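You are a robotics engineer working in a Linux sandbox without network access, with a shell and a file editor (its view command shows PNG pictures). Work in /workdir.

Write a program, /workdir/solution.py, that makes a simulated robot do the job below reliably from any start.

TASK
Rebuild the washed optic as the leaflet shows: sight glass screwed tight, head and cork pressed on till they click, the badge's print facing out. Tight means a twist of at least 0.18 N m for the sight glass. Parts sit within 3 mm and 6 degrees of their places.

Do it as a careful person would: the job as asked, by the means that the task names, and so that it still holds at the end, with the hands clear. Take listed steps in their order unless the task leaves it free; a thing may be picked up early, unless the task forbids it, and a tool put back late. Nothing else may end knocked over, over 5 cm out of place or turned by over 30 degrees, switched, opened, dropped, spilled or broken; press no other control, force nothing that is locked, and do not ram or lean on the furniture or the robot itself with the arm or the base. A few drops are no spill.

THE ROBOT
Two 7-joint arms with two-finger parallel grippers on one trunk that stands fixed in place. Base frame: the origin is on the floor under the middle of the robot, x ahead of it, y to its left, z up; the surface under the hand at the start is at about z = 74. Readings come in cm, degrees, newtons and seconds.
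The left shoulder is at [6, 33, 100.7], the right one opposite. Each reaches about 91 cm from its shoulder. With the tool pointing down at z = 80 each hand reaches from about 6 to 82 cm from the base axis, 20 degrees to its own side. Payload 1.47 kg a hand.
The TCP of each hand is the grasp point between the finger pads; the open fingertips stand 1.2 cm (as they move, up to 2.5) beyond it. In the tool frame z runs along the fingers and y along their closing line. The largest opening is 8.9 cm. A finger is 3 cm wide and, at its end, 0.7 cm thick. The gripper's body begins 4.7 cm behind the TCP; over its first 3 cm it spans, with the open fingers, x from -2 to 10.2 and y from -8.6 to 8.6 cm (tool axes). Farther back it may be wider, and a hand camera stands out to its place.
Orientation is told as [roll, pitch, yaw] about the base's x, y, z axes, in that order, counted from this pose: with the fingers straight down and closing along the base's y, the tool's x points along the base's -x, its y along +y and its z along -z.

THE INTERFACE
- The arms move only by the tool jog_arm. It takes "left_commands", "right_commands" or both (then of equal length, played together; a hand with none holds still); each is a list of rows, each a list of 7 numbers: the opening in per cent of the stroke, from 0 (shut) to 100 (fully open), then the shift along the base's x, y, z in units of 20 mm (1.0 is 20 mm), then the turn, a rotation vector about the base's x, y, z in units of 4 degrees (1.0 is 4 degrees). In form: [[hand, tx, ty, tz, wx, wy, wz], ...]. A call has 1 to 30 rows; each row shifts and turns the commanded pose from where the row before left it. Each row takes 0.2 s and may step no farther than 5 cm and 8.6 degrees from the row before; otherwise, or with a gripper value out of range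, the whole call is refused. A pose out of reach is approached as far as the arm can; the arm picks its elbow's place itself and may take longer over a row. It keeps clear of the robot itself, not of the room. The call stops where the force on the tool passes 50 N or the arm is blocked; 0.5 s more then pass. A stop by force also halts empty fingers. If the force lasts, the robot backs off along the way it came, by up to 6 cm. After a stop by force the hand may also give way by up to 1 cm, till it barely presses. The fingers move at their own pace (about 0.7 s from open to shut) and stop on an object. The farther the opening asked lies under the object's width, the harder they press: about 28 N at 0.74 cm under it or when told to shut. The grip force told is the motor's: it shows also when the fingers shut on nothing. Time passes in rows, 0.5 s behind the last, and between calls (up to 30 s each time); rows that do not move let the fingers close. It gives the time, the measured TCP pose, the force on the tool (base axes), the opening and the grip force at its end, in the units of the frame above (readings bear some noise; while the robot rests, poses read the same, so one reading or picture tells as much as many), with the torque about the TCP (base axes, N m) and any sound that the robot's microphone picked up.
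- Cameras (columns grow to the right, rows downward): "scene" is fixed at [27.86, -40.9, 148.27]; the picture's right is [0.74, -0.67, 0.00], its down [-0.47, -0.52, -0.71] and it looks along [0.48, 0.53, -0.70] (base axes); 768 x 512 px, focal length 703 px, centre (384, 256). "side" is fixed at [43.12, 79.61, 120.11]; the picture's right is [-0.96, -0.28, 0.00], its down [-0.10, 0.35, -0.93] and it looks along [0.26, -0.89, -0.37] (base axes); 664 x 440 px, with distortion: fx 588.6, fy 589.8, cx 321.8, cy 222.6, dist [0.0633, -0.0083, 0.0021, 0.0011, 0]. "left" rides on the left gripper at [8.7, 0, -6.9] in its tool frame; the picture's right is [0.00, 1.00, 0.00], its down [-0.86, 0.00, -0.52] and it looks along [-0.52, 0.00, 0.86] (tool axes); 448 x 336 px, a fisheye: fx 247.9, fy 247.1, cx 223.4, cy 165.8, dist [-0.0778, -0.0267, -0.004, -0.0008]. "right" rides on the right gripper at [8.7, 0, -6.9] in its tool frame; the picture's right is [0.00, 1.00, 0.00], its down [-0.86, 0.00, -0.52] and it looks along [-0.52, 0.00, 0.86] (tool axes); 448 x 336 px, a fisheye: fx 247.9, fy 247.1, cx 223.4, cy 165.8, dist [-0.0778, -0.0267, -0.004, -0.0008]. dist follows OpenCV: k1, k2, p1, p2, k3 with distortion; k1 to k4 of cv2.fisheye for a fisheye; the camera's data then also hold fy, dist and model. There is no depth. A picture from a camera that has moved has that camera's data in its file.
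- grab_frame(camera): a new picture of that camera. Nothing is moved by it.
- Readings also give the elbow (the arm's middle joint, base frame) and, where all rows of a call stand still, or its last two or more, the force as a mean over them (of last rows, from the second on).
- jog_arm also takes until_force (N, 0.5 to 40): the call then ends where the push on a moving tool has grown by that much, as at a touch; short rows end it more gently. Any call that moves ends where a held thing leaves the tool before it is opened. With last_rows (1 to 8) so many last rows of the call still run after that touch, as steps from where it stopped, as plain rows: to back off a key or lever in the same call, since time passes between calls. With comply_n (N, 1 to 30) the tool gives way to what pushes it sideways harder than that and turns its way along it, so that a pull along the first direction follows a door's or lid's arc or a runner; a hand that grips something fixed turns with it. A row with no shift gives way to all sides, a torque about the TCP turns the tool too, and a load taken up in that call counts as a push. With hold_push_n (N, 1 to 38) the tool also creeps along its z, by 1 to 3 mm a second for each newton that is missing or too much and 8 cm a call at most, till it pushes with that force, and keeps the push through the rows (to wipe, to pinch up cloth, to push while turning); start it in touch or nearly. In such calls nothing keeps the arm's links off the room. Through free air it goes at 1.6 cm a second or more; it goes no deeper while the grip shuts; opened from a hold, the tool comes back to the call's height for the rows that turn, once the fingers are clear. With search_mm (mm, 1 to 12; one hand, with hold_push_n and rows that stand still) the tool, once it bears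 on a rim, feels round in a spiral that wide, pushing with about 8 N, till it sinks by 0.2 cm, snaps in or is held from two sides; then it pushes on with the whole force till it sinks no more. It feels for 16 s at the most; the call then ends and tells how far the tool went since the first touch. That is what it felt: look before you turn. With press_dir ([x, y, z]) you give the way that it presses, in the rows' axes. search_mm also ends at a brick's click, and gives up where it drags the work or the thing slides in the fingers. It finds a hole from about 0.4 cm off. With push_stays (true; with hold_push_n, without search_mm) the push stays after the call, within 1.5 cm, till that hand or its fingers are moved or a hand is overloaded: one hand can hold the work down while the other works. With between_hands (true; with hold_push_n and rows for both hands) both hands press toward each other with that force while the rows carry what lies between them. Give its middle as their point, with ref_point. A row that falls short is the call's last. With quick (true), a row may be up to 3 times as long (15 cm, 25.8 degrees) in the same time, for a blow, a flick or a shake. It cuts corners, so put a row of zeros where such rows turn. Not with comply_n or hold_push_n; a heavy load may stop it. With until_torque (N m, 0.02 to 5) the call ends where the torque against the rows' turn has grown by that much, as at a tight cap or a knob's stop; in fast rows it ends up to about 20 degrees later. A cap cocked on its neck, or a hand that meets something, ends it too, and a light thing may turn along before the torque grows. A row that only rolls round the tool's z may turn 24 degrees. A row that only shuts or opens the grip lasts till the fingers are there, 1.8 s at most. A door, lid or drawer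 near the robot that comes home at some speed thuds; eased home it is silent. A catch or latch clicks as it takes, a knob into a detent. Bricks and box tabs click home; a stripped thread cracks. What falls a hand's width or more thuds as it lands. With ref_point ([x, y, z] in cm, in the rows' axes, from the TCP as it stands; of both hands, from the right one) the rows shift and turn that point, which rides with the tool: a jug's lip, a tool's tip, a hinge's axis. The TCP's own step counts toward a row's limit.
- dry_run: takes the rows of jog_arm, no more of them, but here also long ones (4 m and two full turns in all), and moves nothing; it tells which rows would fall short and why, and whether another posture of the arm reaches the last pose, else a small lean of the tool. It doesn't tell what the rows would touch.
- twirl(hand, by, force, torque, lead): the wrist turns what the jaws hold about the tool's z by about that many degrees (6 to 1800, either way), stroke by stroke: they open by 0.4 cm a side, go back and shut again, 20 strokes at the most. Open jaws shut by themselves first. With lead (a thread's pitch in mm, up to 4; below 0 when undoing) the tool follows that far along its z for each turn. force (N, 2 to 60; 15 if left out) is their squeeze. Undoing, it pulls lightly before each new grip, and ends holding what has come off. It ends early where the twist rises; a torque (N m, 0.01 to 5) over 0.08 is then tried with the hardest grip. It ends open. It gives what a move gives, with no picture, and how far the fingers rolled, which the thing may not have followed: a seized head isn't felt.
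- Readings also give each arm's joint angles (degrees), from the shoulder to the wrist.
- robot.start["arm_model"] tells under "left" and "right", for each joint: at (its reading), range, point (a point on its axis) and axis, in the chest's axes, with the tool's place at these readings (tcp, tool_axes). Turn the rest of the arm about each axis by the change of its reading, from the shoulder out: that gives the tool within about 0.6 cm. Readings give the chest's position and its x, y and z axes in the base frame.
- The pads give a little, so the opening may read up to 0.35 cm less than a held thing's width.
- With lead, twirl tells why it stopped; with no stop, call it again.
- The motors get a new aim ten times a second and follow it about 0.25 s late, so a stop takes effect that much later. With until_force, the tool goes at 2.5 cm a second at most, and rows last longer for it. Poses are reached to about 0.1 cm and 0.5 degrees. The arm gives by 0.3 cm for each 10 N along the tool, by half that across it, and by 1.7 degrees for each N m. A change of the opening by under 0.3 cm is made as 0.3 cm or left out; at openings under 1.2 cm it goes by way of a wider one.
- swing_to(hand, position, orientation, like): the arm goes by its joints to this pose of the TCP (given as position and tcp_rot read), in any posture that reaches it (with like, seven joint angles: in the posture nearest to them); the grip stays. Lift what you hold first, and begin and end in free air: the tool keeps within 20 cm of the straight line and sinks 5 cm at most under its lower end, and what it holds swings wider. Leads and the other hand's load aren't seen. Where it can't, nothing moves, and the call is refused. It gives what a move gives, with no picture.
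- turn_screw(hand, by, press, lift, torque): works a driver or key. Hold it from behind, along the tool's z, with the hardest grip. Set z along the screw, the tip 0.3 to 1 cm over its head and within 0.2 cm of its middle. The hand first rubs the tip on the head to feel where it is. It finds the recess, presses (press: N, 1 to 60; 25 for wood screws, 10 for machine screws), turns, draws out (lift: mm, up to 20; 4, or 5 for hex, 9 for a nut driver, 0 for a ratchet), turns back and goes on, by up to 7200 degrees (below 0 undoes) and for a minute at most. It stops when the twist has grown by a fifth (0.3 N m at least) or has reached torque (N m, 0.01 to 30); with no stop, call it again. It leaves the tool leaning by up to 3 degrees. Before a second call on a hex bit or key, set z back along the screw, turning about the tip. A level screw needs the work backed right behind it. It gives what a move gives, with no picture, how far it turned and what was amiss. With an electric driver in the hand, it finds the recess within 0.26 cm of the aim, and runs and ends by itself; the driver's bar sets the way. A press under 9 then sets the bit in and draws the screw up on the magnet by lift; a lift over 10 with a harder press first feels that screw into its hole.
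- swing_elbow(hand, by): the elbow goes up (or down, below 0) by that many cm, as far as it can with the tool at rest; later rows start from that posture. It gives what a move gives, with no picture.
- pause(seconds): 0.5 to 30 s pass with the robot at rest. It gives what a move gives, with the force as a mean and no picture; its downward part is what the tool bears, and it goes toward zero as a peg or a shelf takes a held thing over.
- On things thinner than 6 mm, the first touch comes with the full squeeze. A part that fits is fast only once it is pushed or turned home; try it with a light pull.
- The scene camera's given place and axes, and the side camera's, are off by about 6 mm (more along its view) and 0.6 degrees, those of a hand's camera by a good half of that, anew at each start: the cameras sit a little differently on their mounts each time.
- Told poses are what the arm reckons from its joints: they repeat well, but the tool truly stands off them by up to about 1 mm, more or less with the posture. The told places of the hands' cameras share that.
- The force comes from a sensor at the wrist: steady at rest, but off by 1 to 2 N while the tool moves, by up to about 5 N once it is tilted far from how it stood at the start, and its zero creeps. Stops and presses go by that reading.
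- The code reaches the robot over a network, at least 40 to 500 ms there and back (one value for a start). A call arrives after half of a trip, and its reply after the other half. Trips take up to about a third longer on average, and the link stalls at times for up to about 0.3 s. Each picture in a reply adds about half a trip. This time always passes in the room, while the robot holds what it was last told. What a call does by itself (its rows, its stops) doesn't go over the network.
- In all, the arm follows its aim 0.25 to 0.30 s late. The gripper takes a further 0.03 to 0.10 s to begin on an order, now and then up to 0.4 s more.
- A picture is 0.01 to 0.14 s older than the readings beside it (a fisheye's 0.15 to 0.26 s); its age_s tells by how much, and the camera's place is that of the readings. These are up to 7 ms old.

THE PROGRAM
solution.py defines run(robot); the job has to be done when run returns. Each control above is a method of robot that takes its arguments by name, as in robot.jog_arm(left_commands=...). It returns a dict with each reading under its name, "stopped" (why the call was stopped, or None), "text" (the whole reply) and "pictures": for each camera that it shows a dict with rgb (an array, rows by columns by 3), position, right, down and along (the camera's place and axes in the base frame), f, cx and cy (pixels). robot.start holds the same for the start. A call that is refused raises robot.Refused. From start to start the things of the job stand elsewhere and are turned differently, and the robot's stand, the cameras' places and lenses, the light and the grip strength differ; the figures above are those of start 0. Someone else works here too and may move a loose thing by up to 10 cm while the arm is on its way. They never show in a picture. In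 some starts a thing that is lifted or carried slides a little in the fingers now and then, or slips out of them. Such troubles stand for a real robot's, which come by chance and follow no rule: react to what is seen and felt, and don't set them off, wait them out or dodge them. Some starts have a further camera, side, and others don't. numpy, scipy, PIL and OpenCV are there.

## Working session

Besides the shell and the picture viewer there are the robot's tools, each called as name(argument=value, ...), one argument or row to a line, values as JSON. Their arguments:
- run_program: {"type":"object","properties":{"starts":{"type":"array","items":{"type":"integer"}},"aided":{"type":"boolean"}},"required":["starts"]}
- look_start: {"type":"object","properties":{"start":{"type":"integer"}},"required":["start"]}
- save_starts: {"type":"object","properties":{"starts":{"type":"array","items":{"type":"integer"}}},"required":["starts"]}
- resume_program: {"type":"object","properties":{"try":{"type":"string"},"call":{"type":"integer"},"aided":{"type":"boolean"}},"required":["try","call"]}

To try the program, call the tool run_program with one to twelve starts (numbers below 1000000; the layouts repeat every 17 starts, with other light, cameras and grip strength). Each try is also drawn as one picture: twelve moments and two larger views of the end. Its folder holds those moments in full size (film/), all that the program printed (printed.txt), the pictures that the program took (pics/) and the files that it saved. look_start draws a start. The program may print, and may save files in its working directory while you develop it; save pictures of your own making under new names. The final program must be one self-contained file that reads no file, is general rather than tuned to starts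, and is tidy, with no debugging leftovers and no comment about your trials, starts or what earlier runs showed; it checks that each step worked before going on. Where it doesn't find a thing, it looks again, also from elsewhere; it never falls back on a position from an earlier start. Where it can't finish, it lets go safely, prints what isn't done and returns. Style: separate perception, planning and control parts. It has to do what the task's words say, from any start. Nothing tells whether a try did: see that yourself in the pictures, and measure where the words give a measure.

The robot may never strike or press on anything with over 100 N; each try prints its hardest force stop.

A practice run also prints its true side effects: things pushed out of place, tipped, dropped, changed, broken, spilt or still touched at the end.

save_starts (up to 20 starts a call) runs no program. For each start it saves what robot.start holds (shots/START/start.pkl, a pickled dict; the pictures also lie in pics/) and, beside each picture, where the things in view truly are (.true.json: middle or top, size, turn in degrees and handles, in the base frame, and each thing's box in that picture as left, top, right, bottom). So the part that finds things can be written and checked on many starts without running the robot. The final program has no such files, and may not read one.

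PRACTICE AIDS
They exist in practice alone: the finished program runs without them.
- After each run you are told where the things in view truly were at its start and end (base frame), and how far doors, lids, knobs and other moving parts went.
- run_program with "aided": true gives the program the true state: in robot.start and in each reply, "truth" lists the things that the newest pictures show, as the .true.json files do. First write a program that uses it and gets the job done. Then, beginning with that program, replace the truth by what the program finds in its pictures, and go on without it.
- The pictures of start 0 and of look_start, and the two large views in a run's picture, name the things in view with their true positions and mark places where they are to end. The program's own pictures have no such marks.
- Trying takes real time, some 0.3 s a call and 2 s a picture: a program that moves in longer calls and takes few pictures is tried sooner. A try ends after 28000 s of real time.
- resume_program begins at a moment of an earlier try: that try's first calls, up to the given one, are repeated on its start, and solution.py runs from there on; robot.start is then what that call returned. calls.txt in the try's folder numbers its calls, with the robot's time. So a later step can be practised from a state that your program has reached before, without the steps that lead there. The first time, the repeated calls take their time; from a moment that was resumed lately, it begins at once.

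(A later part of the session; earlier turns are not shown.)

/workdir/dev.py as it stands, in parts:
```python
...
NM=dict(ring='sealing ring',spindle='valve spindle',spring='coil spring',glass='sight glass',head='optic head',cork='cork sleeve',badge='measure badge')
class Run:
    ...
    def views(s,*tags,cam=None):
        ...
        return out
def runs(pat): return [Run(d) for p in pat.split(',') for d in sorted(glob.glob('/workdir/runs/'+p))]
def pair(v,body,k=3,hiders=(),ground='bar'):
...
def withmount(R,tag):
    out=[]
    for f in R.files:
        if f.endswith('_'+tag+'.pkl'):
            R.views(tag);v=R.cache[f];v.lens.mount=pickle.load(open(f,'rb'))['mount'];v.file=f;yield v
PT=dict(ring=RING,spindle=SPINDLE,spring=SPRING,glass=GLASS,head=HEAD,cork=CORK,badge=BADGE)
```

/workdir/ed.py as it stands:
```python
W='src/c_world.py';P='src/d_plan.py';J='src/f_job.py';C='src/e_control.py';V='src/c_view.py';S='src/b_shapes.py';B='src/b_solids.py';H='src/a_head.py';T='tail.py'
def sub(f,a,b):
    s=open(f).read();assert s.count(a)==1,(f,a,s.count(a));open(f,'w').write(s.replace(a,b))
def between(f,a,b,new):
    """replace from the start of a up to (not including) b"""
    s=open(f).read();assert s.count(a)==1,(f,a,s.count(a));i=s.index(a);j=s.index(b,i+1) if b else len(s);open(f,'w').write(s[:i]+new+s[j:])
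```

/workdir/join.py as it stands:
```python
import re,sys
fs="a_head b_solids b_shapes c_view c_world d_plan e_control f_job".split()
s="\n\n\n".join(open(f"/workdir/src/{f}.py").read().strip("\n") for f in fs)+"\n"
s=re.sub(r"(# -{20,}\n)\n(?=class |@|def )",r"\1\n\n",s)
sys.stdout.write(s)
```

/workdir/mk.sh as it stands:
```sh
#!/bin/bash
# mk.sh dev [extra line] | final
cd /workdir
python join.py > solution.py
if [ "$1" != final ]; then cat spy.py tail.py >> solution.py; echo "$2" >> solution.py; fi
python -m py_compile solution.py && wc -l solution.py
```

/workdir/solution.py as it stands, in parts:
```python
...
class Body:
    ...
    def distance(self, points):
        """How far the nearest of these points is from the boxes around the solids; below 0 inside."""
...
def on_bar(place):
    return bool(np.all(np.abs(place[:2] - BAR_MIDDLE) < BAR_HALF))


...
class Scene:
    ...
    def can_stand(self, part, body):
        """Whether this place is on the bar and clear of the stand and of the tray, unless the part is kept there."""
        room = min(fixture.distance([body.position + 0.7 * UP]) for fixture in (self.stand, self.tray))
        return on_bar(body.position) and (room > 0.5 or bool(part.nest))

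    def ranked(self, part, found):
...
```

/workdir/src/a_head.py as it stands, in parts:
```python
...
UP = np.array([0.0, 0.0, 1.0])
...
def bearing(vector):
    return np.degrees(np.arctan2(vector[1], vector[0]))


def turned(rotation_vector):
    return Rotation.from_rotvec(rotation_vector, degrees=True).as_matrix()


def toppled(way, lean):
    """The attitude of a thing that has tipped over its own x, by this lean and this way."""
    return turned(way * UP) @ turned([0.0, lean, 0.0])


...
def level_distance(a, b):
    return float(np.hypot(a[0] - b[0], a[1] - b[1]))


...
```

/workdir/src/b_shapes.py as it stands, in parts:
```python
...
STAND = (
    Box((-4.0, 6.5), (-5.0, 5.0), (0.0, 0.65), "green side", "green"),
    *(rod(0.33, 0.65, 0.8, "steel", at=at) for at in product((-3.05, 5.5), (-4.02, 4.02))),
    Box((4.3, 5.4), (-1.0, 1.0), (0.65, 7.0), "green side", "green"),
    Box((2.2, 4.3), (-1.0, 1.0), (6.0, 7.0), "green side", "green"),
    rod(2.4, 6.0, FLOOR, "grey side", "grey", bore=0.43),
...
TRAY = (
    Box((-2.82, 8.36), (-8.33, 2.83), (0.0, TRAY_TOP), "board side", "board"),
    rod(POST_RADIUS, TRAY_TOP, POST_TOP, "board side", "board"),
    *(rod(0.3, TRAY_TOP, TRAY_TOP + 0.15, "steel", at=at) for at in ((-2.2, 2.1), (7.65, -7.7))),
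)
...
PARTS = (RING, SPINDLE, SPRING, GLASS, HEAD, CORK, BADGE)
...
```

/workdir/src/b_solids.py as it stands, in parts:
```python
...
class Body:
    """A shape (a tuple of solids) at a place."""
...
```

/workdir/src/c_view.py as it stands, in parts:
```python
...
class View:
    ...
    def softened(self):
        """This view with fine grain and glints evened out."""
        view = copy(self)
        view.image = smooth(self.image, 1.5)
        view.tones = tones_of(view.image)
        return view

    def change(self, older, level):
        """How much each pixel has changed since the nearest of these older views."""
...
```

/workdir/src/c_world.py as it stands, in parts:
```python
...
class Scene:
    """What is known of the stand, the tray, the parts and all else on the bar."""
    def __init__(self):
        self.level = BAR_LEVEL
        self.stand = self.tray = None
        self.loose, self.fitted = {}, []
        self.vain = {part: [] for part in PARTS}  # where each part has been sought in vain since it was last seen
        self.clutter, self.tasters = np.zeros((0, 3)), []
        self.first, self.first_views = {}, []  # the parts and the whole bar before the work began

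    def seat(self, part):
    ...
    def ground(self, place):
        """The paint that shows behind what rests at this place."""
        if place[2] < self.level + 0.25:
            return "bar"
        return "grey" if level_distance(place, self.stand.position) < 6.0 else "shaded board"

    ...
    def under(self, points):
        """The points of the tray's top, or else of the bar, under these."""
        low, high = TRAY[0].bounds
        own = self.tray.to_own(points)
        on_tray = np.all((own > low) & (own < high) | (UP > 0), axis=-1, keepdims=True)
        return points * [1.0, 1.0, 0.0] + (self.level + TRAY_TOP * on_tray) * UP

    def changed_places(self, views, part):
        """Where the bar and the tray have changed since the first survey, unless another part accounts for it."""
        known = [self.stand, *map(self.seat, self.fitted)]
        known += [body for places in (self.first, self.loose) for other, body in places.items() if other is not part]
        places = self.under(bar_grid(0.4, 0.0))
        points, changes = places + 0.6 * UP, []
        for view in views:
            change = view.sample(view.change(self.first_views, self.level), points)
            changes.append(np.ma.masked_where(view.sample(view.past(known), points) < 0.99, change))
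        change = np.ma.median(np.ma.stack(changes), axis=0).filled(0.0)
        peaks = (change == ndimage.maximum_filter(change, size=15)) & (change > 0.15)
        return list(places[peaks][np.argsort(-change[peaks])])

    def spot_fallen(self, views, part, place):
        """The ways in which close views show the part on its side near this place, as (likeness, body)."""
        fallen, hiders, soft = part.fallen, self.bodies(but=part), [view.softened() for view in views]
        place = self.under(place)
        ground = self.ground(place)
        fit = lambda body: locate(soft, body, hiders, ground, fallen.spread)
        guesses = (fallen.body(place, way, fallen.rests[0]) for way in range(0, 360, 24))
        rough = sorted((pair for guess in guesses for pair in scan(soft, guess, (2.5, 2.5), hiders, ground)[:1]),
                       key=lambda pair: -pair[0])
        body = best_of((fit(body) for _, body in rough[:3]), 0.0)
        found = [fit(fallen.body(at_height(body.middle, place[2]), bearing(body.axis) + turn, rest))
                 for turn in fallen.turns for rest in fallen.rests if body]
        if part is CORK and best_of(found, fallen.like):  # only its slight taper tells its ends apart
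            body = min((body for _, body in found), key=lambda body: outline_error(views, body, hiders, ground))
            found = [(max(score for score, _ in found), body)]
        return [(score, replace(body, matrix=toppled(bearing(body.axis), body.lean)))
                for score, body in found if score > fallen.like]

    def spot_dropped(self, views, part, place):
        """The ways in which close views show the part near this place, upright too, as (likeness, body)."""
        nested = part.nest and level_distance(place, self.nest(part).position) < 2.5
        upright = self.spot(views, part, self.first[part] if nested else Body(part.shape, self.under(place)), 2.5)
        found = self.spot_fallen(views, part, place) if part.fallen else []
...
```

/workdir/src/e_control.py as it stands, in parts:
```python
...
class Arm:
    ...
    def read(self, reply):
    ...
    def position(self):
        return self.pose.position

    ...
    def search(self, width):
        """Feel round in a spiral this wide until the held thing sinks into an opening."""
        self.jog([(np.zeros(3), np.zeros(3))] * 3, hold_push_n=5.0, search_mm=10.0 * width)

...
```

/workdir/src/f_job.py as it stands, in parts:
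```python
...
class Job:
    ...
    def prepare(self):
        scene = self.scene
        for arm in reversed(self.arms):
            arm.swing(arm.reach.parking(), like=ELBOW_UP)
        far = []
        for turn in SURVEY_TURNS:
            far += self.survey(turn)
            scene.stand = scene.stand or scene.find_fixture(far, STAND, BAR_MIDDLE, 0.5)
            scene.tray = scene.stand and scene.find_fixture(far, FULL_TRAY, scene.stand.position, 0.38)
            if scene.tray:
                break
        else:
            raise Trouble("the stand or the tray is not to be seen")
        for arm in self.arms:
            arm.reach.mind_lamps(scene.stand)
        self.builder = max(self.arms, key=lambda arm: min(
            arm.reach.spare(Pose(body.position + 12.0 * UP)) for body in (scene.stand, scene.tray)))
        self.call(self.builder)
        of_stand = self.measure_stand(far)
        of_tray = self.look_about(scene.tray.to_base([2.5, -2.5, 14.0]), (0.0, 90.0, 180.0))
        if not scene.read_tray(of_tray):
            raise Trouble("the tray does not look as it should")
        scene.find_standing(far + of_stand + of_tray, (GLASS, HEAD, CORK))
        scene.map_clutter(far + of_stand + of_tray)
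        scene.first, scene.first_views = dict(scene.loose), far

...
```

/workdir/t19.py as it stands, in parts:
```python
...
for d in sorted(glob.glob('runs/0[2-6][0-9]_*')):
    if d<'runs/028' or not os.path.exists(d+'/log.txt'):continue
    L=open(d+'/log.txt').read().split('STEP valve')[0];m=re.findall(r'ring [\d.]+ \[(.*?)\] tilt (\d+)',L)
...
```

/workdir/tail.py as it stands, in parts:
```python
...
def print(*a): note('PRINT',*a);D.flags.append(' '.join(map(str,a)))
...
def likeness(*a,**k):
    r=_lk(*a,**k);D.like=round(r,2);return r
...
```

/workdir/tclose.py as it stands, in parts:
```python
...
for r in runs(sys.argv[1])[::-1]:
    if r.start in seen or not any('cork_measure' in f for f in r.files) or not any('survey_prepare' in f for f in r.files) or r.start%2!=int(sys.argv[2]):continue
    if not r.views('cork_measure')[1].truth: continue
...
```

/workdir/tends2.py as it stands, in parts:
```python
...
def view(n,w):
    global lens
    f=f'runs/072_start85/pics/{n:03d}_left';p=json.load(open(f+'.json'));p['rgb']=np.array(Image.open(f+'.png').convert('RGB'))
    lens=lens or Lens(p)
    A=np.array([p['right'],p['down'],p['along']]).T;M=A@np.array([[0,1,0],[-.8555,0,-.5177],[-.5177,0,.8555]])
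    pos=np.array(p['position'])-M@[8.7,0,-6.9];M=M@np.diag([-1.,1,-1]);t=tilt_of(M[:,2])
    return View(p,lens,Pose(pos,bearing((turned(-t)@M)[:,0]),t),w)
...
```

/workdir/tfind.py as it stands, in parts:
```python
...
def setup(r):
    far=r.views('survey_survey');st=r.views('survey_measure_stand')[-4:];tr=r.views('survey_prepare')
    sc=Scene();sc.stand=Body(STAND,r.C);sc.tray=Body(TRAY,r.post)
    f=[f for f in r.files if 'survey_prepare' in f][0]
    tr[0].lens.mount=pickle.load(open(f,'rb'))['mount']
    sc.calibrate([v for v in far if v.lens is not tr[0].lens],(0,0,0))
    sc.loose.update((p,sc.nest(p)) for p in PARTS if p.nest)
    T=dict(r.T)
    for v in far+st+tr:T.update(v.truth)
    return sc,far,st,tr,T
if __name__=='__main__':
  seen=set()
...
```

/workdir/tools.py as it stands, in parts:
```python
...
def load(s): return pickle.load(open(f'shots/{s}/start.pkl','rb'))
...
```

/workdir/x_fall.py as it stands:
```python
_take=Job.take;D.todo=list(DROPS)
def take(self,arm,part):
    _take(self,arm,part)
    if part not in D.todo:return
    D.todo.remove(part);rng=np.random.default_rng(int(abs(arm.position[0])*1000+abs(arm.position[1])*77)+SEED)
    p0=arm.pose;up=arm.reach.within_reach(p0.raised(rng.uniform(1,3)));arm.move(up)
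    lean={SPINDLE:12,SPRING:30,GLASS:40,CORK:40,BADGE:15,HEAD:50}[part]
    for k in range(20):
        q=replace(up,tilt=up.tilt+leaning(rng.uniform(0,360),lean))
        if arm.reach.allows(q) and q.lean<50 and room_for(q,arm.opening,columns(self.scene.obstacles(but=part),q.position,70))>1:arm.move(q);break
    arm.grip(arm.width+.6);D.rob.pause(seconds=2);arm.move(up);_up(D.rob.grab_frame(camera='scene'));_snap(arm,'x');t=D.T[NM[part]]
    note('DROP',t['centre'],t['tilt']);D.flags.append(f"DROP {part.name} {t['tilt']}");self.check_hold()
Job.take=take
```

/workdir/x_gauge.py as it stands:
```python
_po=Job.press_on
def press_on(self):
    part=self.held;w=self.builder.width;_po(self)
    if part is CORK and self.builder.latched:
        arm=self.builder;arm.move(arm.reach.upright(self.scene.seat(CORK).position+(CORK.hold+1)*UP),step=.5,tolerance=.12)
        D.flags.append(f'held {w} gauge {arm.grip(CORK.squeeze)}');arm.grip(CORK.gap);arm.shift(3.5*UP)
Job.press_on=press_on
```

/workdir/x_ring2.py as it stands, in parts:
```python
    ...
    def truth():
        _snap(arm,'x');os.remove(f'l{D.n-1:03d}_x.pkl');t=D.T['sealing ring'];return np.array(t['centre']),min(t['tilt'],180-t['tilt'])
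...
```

```bash
cd /workdir && cat > told.py <<'EOF'
from dev import *
import re
from multiprocessing import Pool
def one(d):
    R=Run(d);out=[]
    log=open(d+'/log.txt').read()
    m=re.search(r'stand \[(.*?)\] err .*?\] (\S+) tray (\S+)',log)
    sc=Scene();sc.stand=Body(STAND,np.array(m[1].split(),float),turned(float(m[2])*UP));sc.level=sc.stand.position[2];sc.tray=Body(TRAY,R.post)
    old=R.views('survey_measure_stand','survey_prepare')
    for name,part in PT.items():
        if not part.fallen: continue
        sc.fitted=list(PARTS[:PARTS.index(part)])
        vs=list(withmount(R,name+'_trace'))
        for g in zip(vs[::2],vs[1::2]):
            g=list(g);g[0].lens.mount=pickle.load(open(g[0].file,'rb'))['mount']
            if g[0].lens is not old[0].lens: old[0].lens.mount=[pickle.load(open(f,'rb'))['mount'] for f in R.files if 'survey_prepare' in f][-1]
            f=sc.spot_fallen(g,part,g[1].pose.position)
            if not f: continue
            s,b=max(f,key=lambda p:p[0]);t=g[0].truth.get(NM[name]) or g[1].truth.get(NM[name])
            ok=bool(t) and level_distance(t['centre'],b.middle)<1 and t['tilt']>45
            o=likeness([v.softened() for v in old],b,[sc.stand,sc.tray],sc.ground(sc.under(g[1].pose.position)))
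            out.append(f"{d[-11:]} {name} {'TRUE ' if ok else 'false'} {s:.2f} old {o:.2f} dfirst {level_distance(R.T[NM[name]]['centre'],b.middle):.0f}")
    return out
if __name__=='__main__':
    ds=[d for p in sys.argv[1].split(',') for d in sorted(glob.glob('/workdir/runs/'+p)) if glob.glob(d+'/*_trace.pkl')]
    with Pool(4) as p:
        L=sum(p.map(one,ds),[])
    print('\n'.join(sorted(L,key=lambda l:l.split()[1:3])))
EOF
nproc; ls runs/081_start87/*.pkl | head -14 | xargs -n1 basename | tr '\n' ' '; ls -d runs/*/ | while read d; do ls $d | grep -q _trace.pkl && echo -n "$(basename $d) "; done; time OMP_NUM_THREADS=1 python told.py '076_*,079_start8*,080_*,081_*'
```

```text
2
l000_survey_survey.pkl l001_survey_survey.pkl l002_survey_survey.pkl l003_survey_survey.pkl l004_survey_survey.pkl l005_survey_survey.pkl l006_survey_measure_stand.pkl l007_survey_measure_stand.pkl l008_survey_measure_stand.pkl l009_survey_measure_stand.pkl l010_survey_prepare.pkl l011_survey_prepare.pkl l012_survey_prepare.pkl l013_ring_take_ring.pkl 049_start11 049_start2 049_start5 050_start2 050_start5 051_start11 051_start2 051_start5 052_start1 052_start4 052_start6 054_start0 054_start13 054_start7 054_start9 056_start0 056_start13 056_start2 056_start9 057_start0 057_start14 057_start16 060_start63 070_start80 071_start80 071_start82 071_start84 076_start76 076_start85 076_start88 079_start85 079_start88 079_start91 080_start85 080_start88 081_start68 081_start76 081_start87 081_start90 076_start76 cork TRUE  0.74 old 0.03 dfirst 21
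076_start85 cork TRUE  0.77 old -0.03 dfirst 40
076_start85 cork TRUE  0.86 old -0.03 dfirst 40
076_start88 cork TRUE  0.72 old 0.18 dfirst 10
079_start85 cork TRUE  0.71 old 0.09 dfirst 40
079_start85 cork TRUE  0.82 old 0.09 dfirst 40
079_start85 cork TRUE  0.81 old -0.24 dfirst 33
079_start88 cork TRUE  0.69 old 0.04 dfirst 19
079_start88 cork TRUE  0.66 old 0.04 dfirst 19
079_start88 cork TRUE  0.74 old -0.17 dfirst 34
080_start88 cork TRUE  0.63 old 0.11 dfirst 28
081_start87 cork TRUE  0.63 old -0.02 dfirst 2
081_start90 cork TRUE  0.73 old 0.01 dfirst 3
076_start76 cork false 0.64 old 0.35 dfirst 17
081_start87 cork false 0.78 old 0.63 dfirst 18
081_start87 cork false 0.78 old 0.64 dfirst 18
081_start87 cork false 0.78 old 0.65 dfirst 18
081_start87 cork false 0.64 old 0.42 dfirst 26
081_start87 cork false 0.80 old 0.65 dfirst 18
081_start87 cork false 0.78 old 0.64 dfirst 18
081_start87 cork false 0.66 old 0.43 dfirst 26
081_start68 glass TRUE  0.71 old -0.02 dfirst 5
081_start68 glass TRUE  0.78 old -0.03 dfirst 5
081_start90 glass TRUE  0.73 old 0.25 dfirst 3
081_start90 glass TRUE  0.77 old 0.23 dfirst 3
081_start87 glass false 0.59 old 0.25 dfirst 2
081_start87 glass false 0.59 old 0.24 dfirst 2
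081_start68 spindle TRUE  0.78 old 0.02 dfirst 5
081_start68 spindle TRUE  0.67 old -0.07 dfirst 5
081_start87 spindle TRUE  0.62 old -0.09 dfirst 7
081_start90 spindle TRUE  0.73 old -0.04 dfirst 3
081_start90 spindle TRUE  0.73 old -0.04 dfirst 3
real	1m5.262s
user	1m55.454s
sys	0m0.550s
```

```bash
cd /workdir && sed -i "s/old=R.views('survey_measure_stand','survey_prepare')/old=R.views('survey_measure_stand','survey_prepare')\n    if not old or not any('survey_prepare' in f for f in R.files): return []/; s/Pool(4)/Pool(2)/" told.py; OMP_NUM_THREADS=1 python told.py '051_*,052_*,054_*,056_*,057_*,060_*,071_*' 2>&1 | awk '{k=$2" "$3; a[k]=a[k]" "$4"/"$6} END{for(k in a)print k":"a[k]}' | sort
```

```text
badge TRUE: 0.88/0.03 0.94/0.42
cork TRUE: 0.77/-0.00 0.76/-0.01
cork false: 0.65/0.47 0.63/-0.04 0.62/0.01
glass TRUE: 0.84/0.10 0.87/0.08 0.78/0.06 0.78/0.06
glass false: 0.59/0.17
spindle TRUE: 0.64/0.15 0.69/-0.07 0.61/-0.07 0.54/-0.13 0.65/0.13 0.63/-0.07 0.52/0.09 0.67/-0.12 0.74/-0.01 0.61/-0.01 0.72/-0.10 0.70/-0.11
spring TRUE: 0.58/-0.07 0.38/-0.14 0.61/-0.11 0.40/-0.19 0.58/-0.20 0.43/-0.27
spring false: 0.59/0.52
```

```bash
cd /workdir && cat > e7.py <<'EOF'
from ed import *
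sub(W,'''        self.first, self.first_views = {}, []  # the parts and the whole bar before the work began
''','''        self.first, self.first_far, self.first_close = {}, [], []  # the parts, and views from before the work began
''')
sub(W,'view.change(self.first_views,','view.change(self.first_far,')
sub(W,'''        return [(score, replace(body, matrix=toppled(bearing(body.axis), body.lean)))
                for score, body in found if score > fallen.like]
''','''        return [(score, replace(body, matrix=toppled(bearing(body.axis), body.lean)))
                for score, body in found if score > fallen.like and score > 1.8 * self.likeness_at_first(body, ground)]

    def likeness_at_first(self, body, ground):
        """How much this place looked like this body before anything could have fallen there."""
        return likeness([view.softened() for view in self.first_close], body, (self.stand, self.tray), ground)
''')
sub(J,'scene.first, scene.first_views = dict(scene.loose), far','scene.first, scene.first_far, scene.first_close = dict(scene.loose), far, of_stand + of_tray')
EOF
python e7.py; ./mk.sh dev "DROPS=(SPRING,CORK,BADGE);SEED=5
$(cat x_fall.py x_gauge.py)"
```

```text
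2026 solution.py
```

run_program(
  starts=[87,68,76],
  aided=true,
)

```text
start 87: the program ran to its end; ended at 528 s after 283 calls; force stops 0; side effects: none; picture: runs/082_start87/film.png
truly, at the start (base frame, cm): sealing ring middle [59.3, 20.7, 77.2], turned 83.0 degrees; valve spindle middle [64.5, 15.0, 78.3], turned 90.0 degrees; coil spring middle [58.7, 15.0, 77.7], turned 90.0 degrees; measure badge middle [64.5, 20.6, 76.2], turned -90.0 degrees; sight glass middle [47.0, -1.8, 76.1], turned -75.0 degrees; optic head middle [59.3, -10.9, 76.2], turned -157.0 degrees; cork sleeve middle [58.6, -5.3, 75.2], turned 92.0 degrees; tasting glass middle [53.0, -25.5, 77.5], turned 90.0 degrees; thumb nut middle [57.0, 50.0, 91.2], turned -90.0 degrees; tasting glass middle [61.8, -25.5, 77.5], turned 90.0 degrees; top cover middle [57.0, 55.0, 90.5], turned -90.0 degrees; tasting glass middle [70.6, -25.5, 77.5], turned 90.0 degrees; steel barrel middle [57.0, 55.0, 83.7], turned -90.0 degrees; piston middle [57.0, 55.0, 87.6], turned -90.0 degrees; red miniature middle [70.5, -34.0, 79.3], turned -90.0 degrees; thumb nut middle [57.0, 60.0, 91.2], turned -90.0 degrees
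truly, at the end (base frame, cm): sealing ring middle [56.6, 3.1, 81.8], turned -74.0 degrees; valve spindle middle [56.5, 3.0, 82.1], turned 90.0 degrees; coil spring middle [56.4, 7.1, 75.4], turned -22.0 degrees; measure badge middle [64.5, 20.6, 76.2], turned -90.0 degrees; sight glass middle [47.0, -1.8, 76.1], turned -75.0 degrees; optic head middle [59.3, -10.9, 76.2], turned -157.0 degrees; cork sleeve middle [58.6, -5.3, 75.2], turned 92.0 degrees; thumb nut middle [57.0, 50.0, 91.2], turned -90.0 degrees; thumb nut middle [57.0, 60.0, 91.2], turned -90.0 degrees; top cover middle [57.0, 55.0, 90.5], turned -90.0 degrees; steel barrel middle [57.0, 55.0, 83.7], turned -90.0 degrees; piston middle [57.0, 55.0, 87.6], turned -90.0 degrees; valve cage middle [57.0, 55.0, 78.7], turned -90.0 degrees; flight board middle [56.0, -50.0, 75.1], turned -90.0 degrees
528s taps {'spindle': 1} ['DROP spring 90', 'Once more: the spring is not in the fingers.', 'Once more: the spring has been moved.', 'Once more: the spring has been moved.', 'Once more: the spring is not where it was.', 'Stopped: the spring is not to be seen. Not fitted: spring, sight glass, head, cork, badge.']

start 68: the program ran to its end; ended at 687 s after 314 calls; force stops 0; side effects: none; picture: runs/082_start68/film.png
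truly, at the start (base frame, cm): sealing ring middle [63.5, 26.2, 77.2], turned 91.0 degrees; valve spindle middle [69.5, 20.0, 78.3], turned 90.0 degrees; coil spring middle [63.7, 20.0, 77.7], turned 90.0 degrees; measure badge middle [69.5, 25.6, 76.2], turned -90.0 degrees; sight glass middle [65.2, -12.3, 76.1], turned -94.0 degrees; optic head middle [73.6, 8.0, 76.2], turned -17.0 degrees; cork sleeve middle [80.1, 3.7, 75.2], turned 122.0 degrees; tasting glass middle [58.0, -20.5, 77.5], turned 90.0 degrees; tasting glass middle [66.8, -20.5, 77.5], turned 90.0 degrees; thumb nut middle [62.0, 55.0, 91.2], turned -90.0 degrees; tasting glass middle [75.6, -20.5, 77.5], turned 90.0 degrees; red miniature middle [75.5, -29.0, 79.3], turned -90.0 degrees
truly, at the end (base frame, cm): sealing ring middle [61.5, 8.0, 81.8], turned -15.0 degrees; valve spindle middle [61.5, 8.0, 82.1], turned 86.0 degrees; coil spring middle [47.5, -8.0, 74.6], turned -91.0 degrees; measure badge middle [69.5, 25.6, 76.2], turned -90.0 degrees; sight glass middle [65.2, -12.3, 76.1], turned -94.0 degrees; optic head middle [73.6, 8.0, 76.2], turned -17.0 degrees; cork sleeve middle [80.1, 3.7, 75.2], turned 122.0 degrees; thumb nut middle [62.0, 55.0, 91.2], turned -90.0 degrees; top cover middle [62.0, 60.0, 90.5], turned -90.0 degrees; thumb nut middle [62.0, 65.0, 91.2], turned -90.0 degrees; steel barrel middle [62.0, 60.0, 83.7], turned -90.0 degrees; piston middle [62.0, 60.0, 87.6], turned -90.0 degrees
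687s taps {'spring': 30} ['DROP spring 0', 'Once more: the spring is not in the fingers.', 'SLID spring [ 0.17  0.01 -0.88]', 'SLID spring [ 0.31  0.04 -0.95]', 'Stopped: the spring does not go over the spindle. Not fitted: spring, sight glass, head, cork, badge.']

start 76: the program ran to its end; ended at 626 s after 344 calls; force stops 1, the hardest at 55 N; side effects: none; picture: runs/082_start76/film.png
truly, at the start (base frame, cm): sealing ring middle [58.7, 6.8, 77.1], turned 79.0 degrees; valve spindle middle [64.5, 0.0, 78.3], turned 90.0 degrees; coil spring middle [58.7, 0.0, 77.7], turned 90.0 degrees; measure badge middle [64.5, 5.6, 76.2], turned -90.0 degrees; sight glass middle [67.8, -5.4, 76.1], turned 64.0 degrees; optic head middle [68.1, -15.6, 76.2], turned 18.0 degrees; cork sleeve middle [51.0, -3.4, 75.2], turned 94.0 degrees; thumb nut middle [57.0, 35.0, 91.2], turned -90.0 degrees; tasting glass middle [53.0, -40.5, 77.5], turned 90.0 degrees; top cover middle [57.0, 40.0, 90.5], turned -90.0 degrees; tasting glass middle [61.8, -40.5, 77.5], turned 90.0 degrees; thumb nut middle [57.0, 45.0, 91.2], turned -90.0 degrees; steel barrel middle [57.0, 40.0, 83.7], turned -90.0 degrees; piston middle [57.0, 40.0, 87.6], turned -90.0 degrees
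truly, at the end (base frame, cm): sealing ring middle [56.6, -11.9, 82.2], turned 159.0 degrees; valve spindle middle [56.5, -11.9, 82.1], turned 90.0 degrees; coil spring middle [73.9, 9.6, 74.6], turned 19.0 degrees; measure badge middle [64.5, 5.6, 76.2], turned -90.0 degrees; sight glass middle [67.8, -5.4, 76.1], turned 64.0 degrees; optic head middle [68.1, -15.6, 76.2], turned 18.0 degrees; cork sleeve middle [51.0, -3.4, 75.2], turned 94.0 degrees; thumb nut middle [57.0, 45.0, 91.2], turned -90.0 degrees; top cover middle [57.0, 40.0, 90.5], turned -90.0 degrees; thumb nut middle [57.0, 35.0, 91.2], turned -90.0 degrees; steel barrel middle [57.0, 40.0, 83.7], turned -90.0 degrees; piston middle [57.0, 40.0, 87.6], turned -90.0 degrees; tasting glass middle [53.0, -40.5, 77.5], turned 90.0 degrees; valve cage middle [57.0, 40.0, 78.7], turned -90.0 degrees
626s taps {} ['Once more: a part has left the fingers.', 'DROP spring 90', 'Once more: the spring is not in the fingers.', 'Once more: the spring has been moved.', 'Once more: the spring has been moved.', 'Once more: the spring is not where it was.', 'Once more: the spring has been moved.', 'Once more: the spring has been moved.', 'Once more: the spring has been moved.', 'Once more: the spring has been moved.', 'Stopped: the right arm was stopped: stopped in row 1 (right hand): the force on the tool passed its limit at 55 N (the readings are from after the stop); the commanded pose is now the measured one. Not fitted: spring, sight glass, head, cork, badge.']
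```

```bash
cd /workdir && python - <<'EOF'
import glob,re,collections,os
c=collections.defaultdict(list);n=0
for f in sorted(glob.glob('runs/*/log.txt')):
    t=open(f).read()
    step=None;forced=False
    n+='STEP sight' in t
    for l in t.splitlines():
        if 'STEP' in l: step=l.split()[-1]
        if 'DROP' in l: forced=True
        if re.search('left the fingers|not in the fingers',l):
            if not forced: c[step].append(f[5:-8].replace('_start','/'))
            forced=False
print(n)
for k,v in c.items(): print(k,len(v),*v)
print([ (f[5:-12],len(re.findall('left the fingers|not in the fingers',open(f).read()))) for f in sorted(glob.glob('runs/*/printed.txt')) if not os.path.exists(f[:-11]+'log.txt') and re.search('left the fingers|not in the fingers',open(f).read())])
EOF
for s in 68 76; do echo == $s; grep -A200 "STEP spring" runs/082_start$s/log.txt | cut -c1-130 | grep -v "None$\|blocked"| head -32; done
```

```text
86
spindle 1 022/10
ring 7 022/11 022/11 024/19 024/26 033/49 054/13 082/76
cork 16 023/8 024/24 042/30 042/33 064/76 071/82 076/76 076/76 076/85 076/88 079/85 079/85 079/88 079/88 080/88 081/90
None 4 027/11 027/19 027/19 027/26
head 3 028/38 028/42 070/80
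glass 3 028/40 042/28 042/33
badge 1 051/5
[('043_start53', 1), ('043_start54', 1), ('043_start61', 1), ('061_start76', 1), ('072_start85', 1)]
== 68
231 STEP spring
243   spot 2.0 [ 0.01 -0.03  0.01] tilt 0 0.0 0.52
254   took left yaw 2 lean 0 [0.01 0.   4.  ]
254   inhand lift [ 0.   -0.08 -0.02] tilt 0 w 1.2 g 18.3 
265 DROP [78.8, 16.4, 75.5] 0
265 PRINT Once more: the spring is not in the fingers.
313   changed [64. 20.] [79. 16.] true [78.8, 16.4, 75.5]
346   spot 2.5 [ 0.4  -0.    0.01] tilt 0 0.0 0.43
346   fallen [79.2 16.4] [(0.63, 6, 90)] [ 0.44  0.17 -0.89] tilt 0 90.0
373   fallen [79.24 16.57] [(0.53, -174, 90)] [ 0.33  0.06 -0.89] tilt 0 90.0
396   took left yaw 180 lean 84 [-2.19 -0.    2.89]
396   inhand lift [ 0.17  0.01 -0.88] tilt 2 w 1.15 g 17.0 SLID
408   inhand over [ 0.31  0.04 -0.95] tilt 90 w 1.15 g 15.8 SLID
646 PRINT Stopped: the spring does not go over the spindle. Not fitted: spring, sight glass, head, cork, badge.
== 76
218 STEP spring
228   spot 2.0 [0.01 0.02 0.02] tilt 0 0.0 0.63
237   took right yaw 0 lean 0 [0.03 0.   3.97]
237   inhand lift [ 0.04 -0.02 -0.03] tilt 0 w 1.18 g 18.3 
246 DROP [73.9, 9.6, 74.6] 90
246 PRINT Once more: the spring is not in the fingers.
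289   changed [58.  8.] [58. -0.] [74. 11.] [31. 31.] true [73.9, 9.6, 74.6]
374   spot 12.0 [-25.76  -9.05   3.12] tilt 90 0.0 0.46
374 PRINT Once more: the spring has been moved.
387   spot 12.0 [-36.34  -8.53   3.12] tilt 90 0.0 0.5
387 PRINT Once more: the spring has been moved.
402 PRINT Once more: the spring is not where it was.
458   changed [31. 33.] [58.  8.] [58. -0.] [74. 10.] true [73.9, 9.6, 74.6]
554   spot 2.0 [-16.62 -25.2    0.92] tilt 90 0.0 0.58
554 PRINT Once more: the spring has been moved.
568   spot 2.0 [-18.27 -25.95   0.92] tilt 90 0.0 0.62
568 PRINT Once more: the spring has been moved.
581   spot 2.0 [-19.32 -26.1    0.92] tilt 90 0.0 0.63
581 PRINT Once more: the spring has been moved.
592   spot 2.0 [-20.67 -24.9    0.92] tilt 90 0.0 0.49
592 PRINT Once more: the spring has been moved.
605   spot 2.0 [-20.67 -24.9    0.92] tilt 90 0.0 0.5
615 PRINT Stopped: the right arm was stopped: stopped in row 1 (right hand): the force on the tool passed its limit at 55 N (the r
```

```bash
cd /workdir && cat > e8.py <<'EOF'
from ed import *
sub(W,'''        """Whether this place is on the bar and clear of the stand and of the tray, unless the part is kept there."""
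        room = min(fixture.distance([body.position + 0.7 * UP]) for fixture in (self.stand, self.tray))
        return on_bar(body.position) and (room > 0.5 or bool(part.nest))
''','''        """Whether this place is on the bar and clear of the stand and the tray, or on the tray for a part kept there."""
        if part.nest and self.under(body.position)[2] > self.level:
            return True
        room = min(fixture.distance([body.position + 0.7 * UP]) for fixture in (self.stand, self.tray))
        return on_bar(body.position) and room > 0.5 and body.position[2] < self.level + 1.0
''')
EOF
python e8.py; ./mk.sh final; cp solution.py final_v3.py; awk 'length>120{print FILENAME": "FNR": "length}' solution.py; python -m pyflakes solution.py 2>&1 | head; diff final_v2.py solution.py | grep '^[<>]' | grep '^>' | cut -c3-; grep -n "^TRAY" -A4 src/b_shapes.py
```

```text
1902 solution.py
solution.py: 739: 121
python3.13: No module named pyflakes
def outline_error(views, body, hiders=(), ground="bar"):
    """How much the views differ from the body's outlines, whatever its colours."""
    sketches = (Sketch(view, body, hiders, ground) for view in views)
    rests = [sketch.misfit(0.8)[2] for sketch in sketches if np.any(sketch.near & sketch.valid)]
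    return np.mean(np.log1p(np.mean(np.vstack(rests) ** 2, axis=1) / 0.12 ** 2)) if rests else np.inf


def carve(tops, views, level):
    """Lower the tops of what may stand on the bar: a place is free above where the bar is seen past it."""
    tops = tops.reshape(-1, 3).copy()
        self.clutter, self.tasters = np.zeros((0, 3)), []
        self.first, self.first_far, self.first_close = {}, [], []  # the parts, and views from before the work began
        return np.vstack([self.clutter, *(body.skin() for body in self.bodies(but) + self.tasters)])
        """Whether this place is on the bar and clear of the stand and the tray, or on the tray for a part kept there."""
        if part.nest and self.under(body.position)[2] > self.level:
            return True
        return on_bar(body.position) and room > 0.5 and body.position[2] < self.level + 1.0
        tops = carve(bar_grid(0.7, self.level + CLUTTER_HEIGHT), views, self.level)
        self.clutter = tops[known.query(tops[:, :2])[0] > 1.5]
        self.tasters = find_tasters(views, self.level)
            overall = likeness(views, body, hiders, ground)
            newest = likeness(views[-1:], body, hiders, ground) or overall
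            if newest > least - 0.15 * (overall > least):  # a shadow may lie on it in one view
            change = view.sample(view.change(self.first_far, self.level), points)
        fallen, hiders, soft = part.fallen, self.bodies(but=part), [view.softened() for view in views]
        fit = lambda body: locate(soft, body, hiders, ground, fallen.spread)
        rough = sorted((pair for guess in guesses for pair in scan(soft, guess, (2.5, 2.5), hiders, ground)[:1]),
        if part is CORK and best_of(found, fallen.like):  # only its slight taper tells its ends apart
            body = min((body for _, body in found), key=lambda body: outline_error(views, body, hiders, ground))
            found = [(max(score for score, _ in found), body)]
                for score, body in found if score > fallen.like and score > 1.8 * self.likeness_at_first(body, ground)]

    def likeness_at_first(self, body, ground):
        """How much this place looked like this body before anything could have fallen there."""
        return likeness([view.softened() for view in self.first_close], body, (self.stand, self.tray), ground)
        if end.lean > 45.0 and self.allows(Pose(end.position)):  # a hand that is laid over comes up before it turns
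            return [end, Pose(end.position, end.yaw)]
def free_place(reaches, tops, level, laid_over):
    """The place on the bar with most room around it that these arms reach with the fingers down.

    To lay its hand over, the first arm needs room between wrist and shoulder.
    """
    if laid_over:
        places = [place for place in places if level_distance(place, reaches[0].shoulder) > 54.0]
        scene.first, scene.first_far, scene.first_close = dict(scene.loose), far, of_stand + of_tray
        """Look at a part from two sides, or from three if it has fallen over; from new ones if that was in vain."""
        turn = 45.0 * (len(scene.vain[part]) // 2 % 3)
            views = self.look_about(at_height(last.middle, scene.level + 13.0), (turn + 180.0, turn + 90.0, turn))
            scene.clutter = carve(scene.clutter, views, scene.level)
        views = self.last_views = self.look_about(at_height(last.position, height), (turn + 90.0, turn))
        body, laid_over = scene.loose[part], self.hold.lean > 45.0
        place = free_place((arm.reach, self.builder.reach), scene.obstacles(but=part), scene.level, laid_over)
        turn = 90.0 if body.lies else 180.0 if laid_over else 0.0
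    def lay_down(self):
        """Lay a part that is held by its foot on its side, on a free place."""
        scene, arm, part = self.scene, self.at_work, self.held
        place = free_place((arm.reach,), scene.obstacles(but=part), scene.level, laid_over=True)
        way = arm.reach.upright(place).yaw
        pose = Pose(place + 3.0 * UP + heading(way), way + arm.reach.sign * 180.0, leaning(way, 60.0))
        self.travel(pose.at(pose.to_base(-self.hold.position)))
        arm.feel(-3.0 * UP)
        scene.loose[part] = part.fallen.body(place, way, part.fallen.rests[0])
        self.let_go()

    def press_on(self):
        """Press the held part onto its seat till it clicks or slides in the fingers, and let go."""
        self.builder.press(HARDEST_PUSH, self.held.mouth - self.held.seat[2] - self.sunk() + SLIDE)
        self.let_go()

        """Until a part has clicked and is felt to be home, press on its top with the ends of the fingers."""
    def take_inverted_cork(self):
        """Pinch the upper end of the cork on the stem. If that is its wide foot, take it off and tell so."""
        arm = self.builder
        grasp = arm.reach.upright(self.scene.seat(CORK).position + CORK.hold * UP)
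        arm.move(grasp.raised(1.0), step=0.5, tolerance=0.12)
        inverted = arm.grip(CORK.squeeze) > CORK.width + 0.05
        arm.grip(CORK.gap)
        if inverted:
            arm.move(grasp, step=0.5)
            arm.grip(CORK.squeeze)
            self.held, self.hold = CORK, Pose(CORK.hold * UP)
        arm.shift(3.5 * UP, step=0.4)
        return inverted

        self.press_on()
        self.press_on()
        if not self.builder.latched and self.take_inverted_cork():
            self.lay_down()
            raise Mishap("the cork was upside down")
36:TRAY_TOP, POST_TOP, POST_RADIUS = 2.2, 3.0, 1.53
37:TRAY = (
38-    Box((-2.82, 8.36), (-8.33, 2.83), (0.0, TRAY_TOP), "board side", "board"),
39-    rod(POST_RADIUS, TRAY_TOP, POST_TOP, "board side", "board"),
40-    *(rod(0.3, TRAY_TOP, TRAY_TOP + 0.15, "steel", at=at) for at in ((-2.2, 2.1), (7.65, -7.7))),
41-)
```

```bash
cd /workdir && awk 'length>120 {print FILENAME": "FNR": "length}' src/*.py; grep -n "def can_stand" -A14 src/c_world.py; cat mk.sh; wc -l solution.py
```

```text
src/c_world.py: 107: 121
106:    def can_stand(self, part, body):
107-        """Whether this place is on the bar and clear of the stand and the tray, or on the tray for a part kept there."""
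108-        if part.nest and self.under(body.position)[2] > self.level:
109-            return True
110-        room = min(fixture.distance([body.position + 0.7 * UP]) for fixture in (self.stand, self.tray))
111-        return on_bar(body.position) and room > 0.5 and body.position[2] < self.level + 1.0
112-
113-    def ranked(self, part, found):
114-        """These (likeness, body), best first; a likeness counts for less where the part was sought in vain."""
115-        visits = lambda body: sum(level_distance(place, body.middle) < 2.5 for place in self.vain[part])
116-        return sorted(((score * 0.8 ** visits(body), body) for score, body in found), key=lambda pair: -pair[0])
117-
118-    def find_fixture(self, views, shape, near, least):
119-        """The stand or the tray, however it is turned, within an arm's sweep of this place, or None."""
120-        seek = lambda body, half: scan(views, body, half, self.fixtures(), tile=8.0)
#!/bin/bash
# mk.sh dev [extra line] | final
cd /workdir
python join.py > solution.py
if [ "$1" != final ]; then cat spy.py tail.py >> solution.py; echo "$2" >> solution.py; fi
python -m py_compile solution.py && wc -l solution.py
1902 solution.py
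```

```bash
cd /workdir && python - <<'E'
from ed import *
sub(W,'"""Whether this place is on the bar and clear of the stand and the tray, or on the tray for a part kept there."""','"""Whether this place is on the bar, clear of the stand and the tray, or on the tray for a part kept there."""')
E
./mk.sh final && awk 'length>120 {print FILENAME": "FNR": "length}' solution.py; cp solution.py final_v3.py; python -m pyflakes solution.py 2>/dev/null; grep -n -i -E "open\(|pickle|\.json|truth|debug|trial|start [0-9]" solution.py
```

```text
1902 solution.py
```

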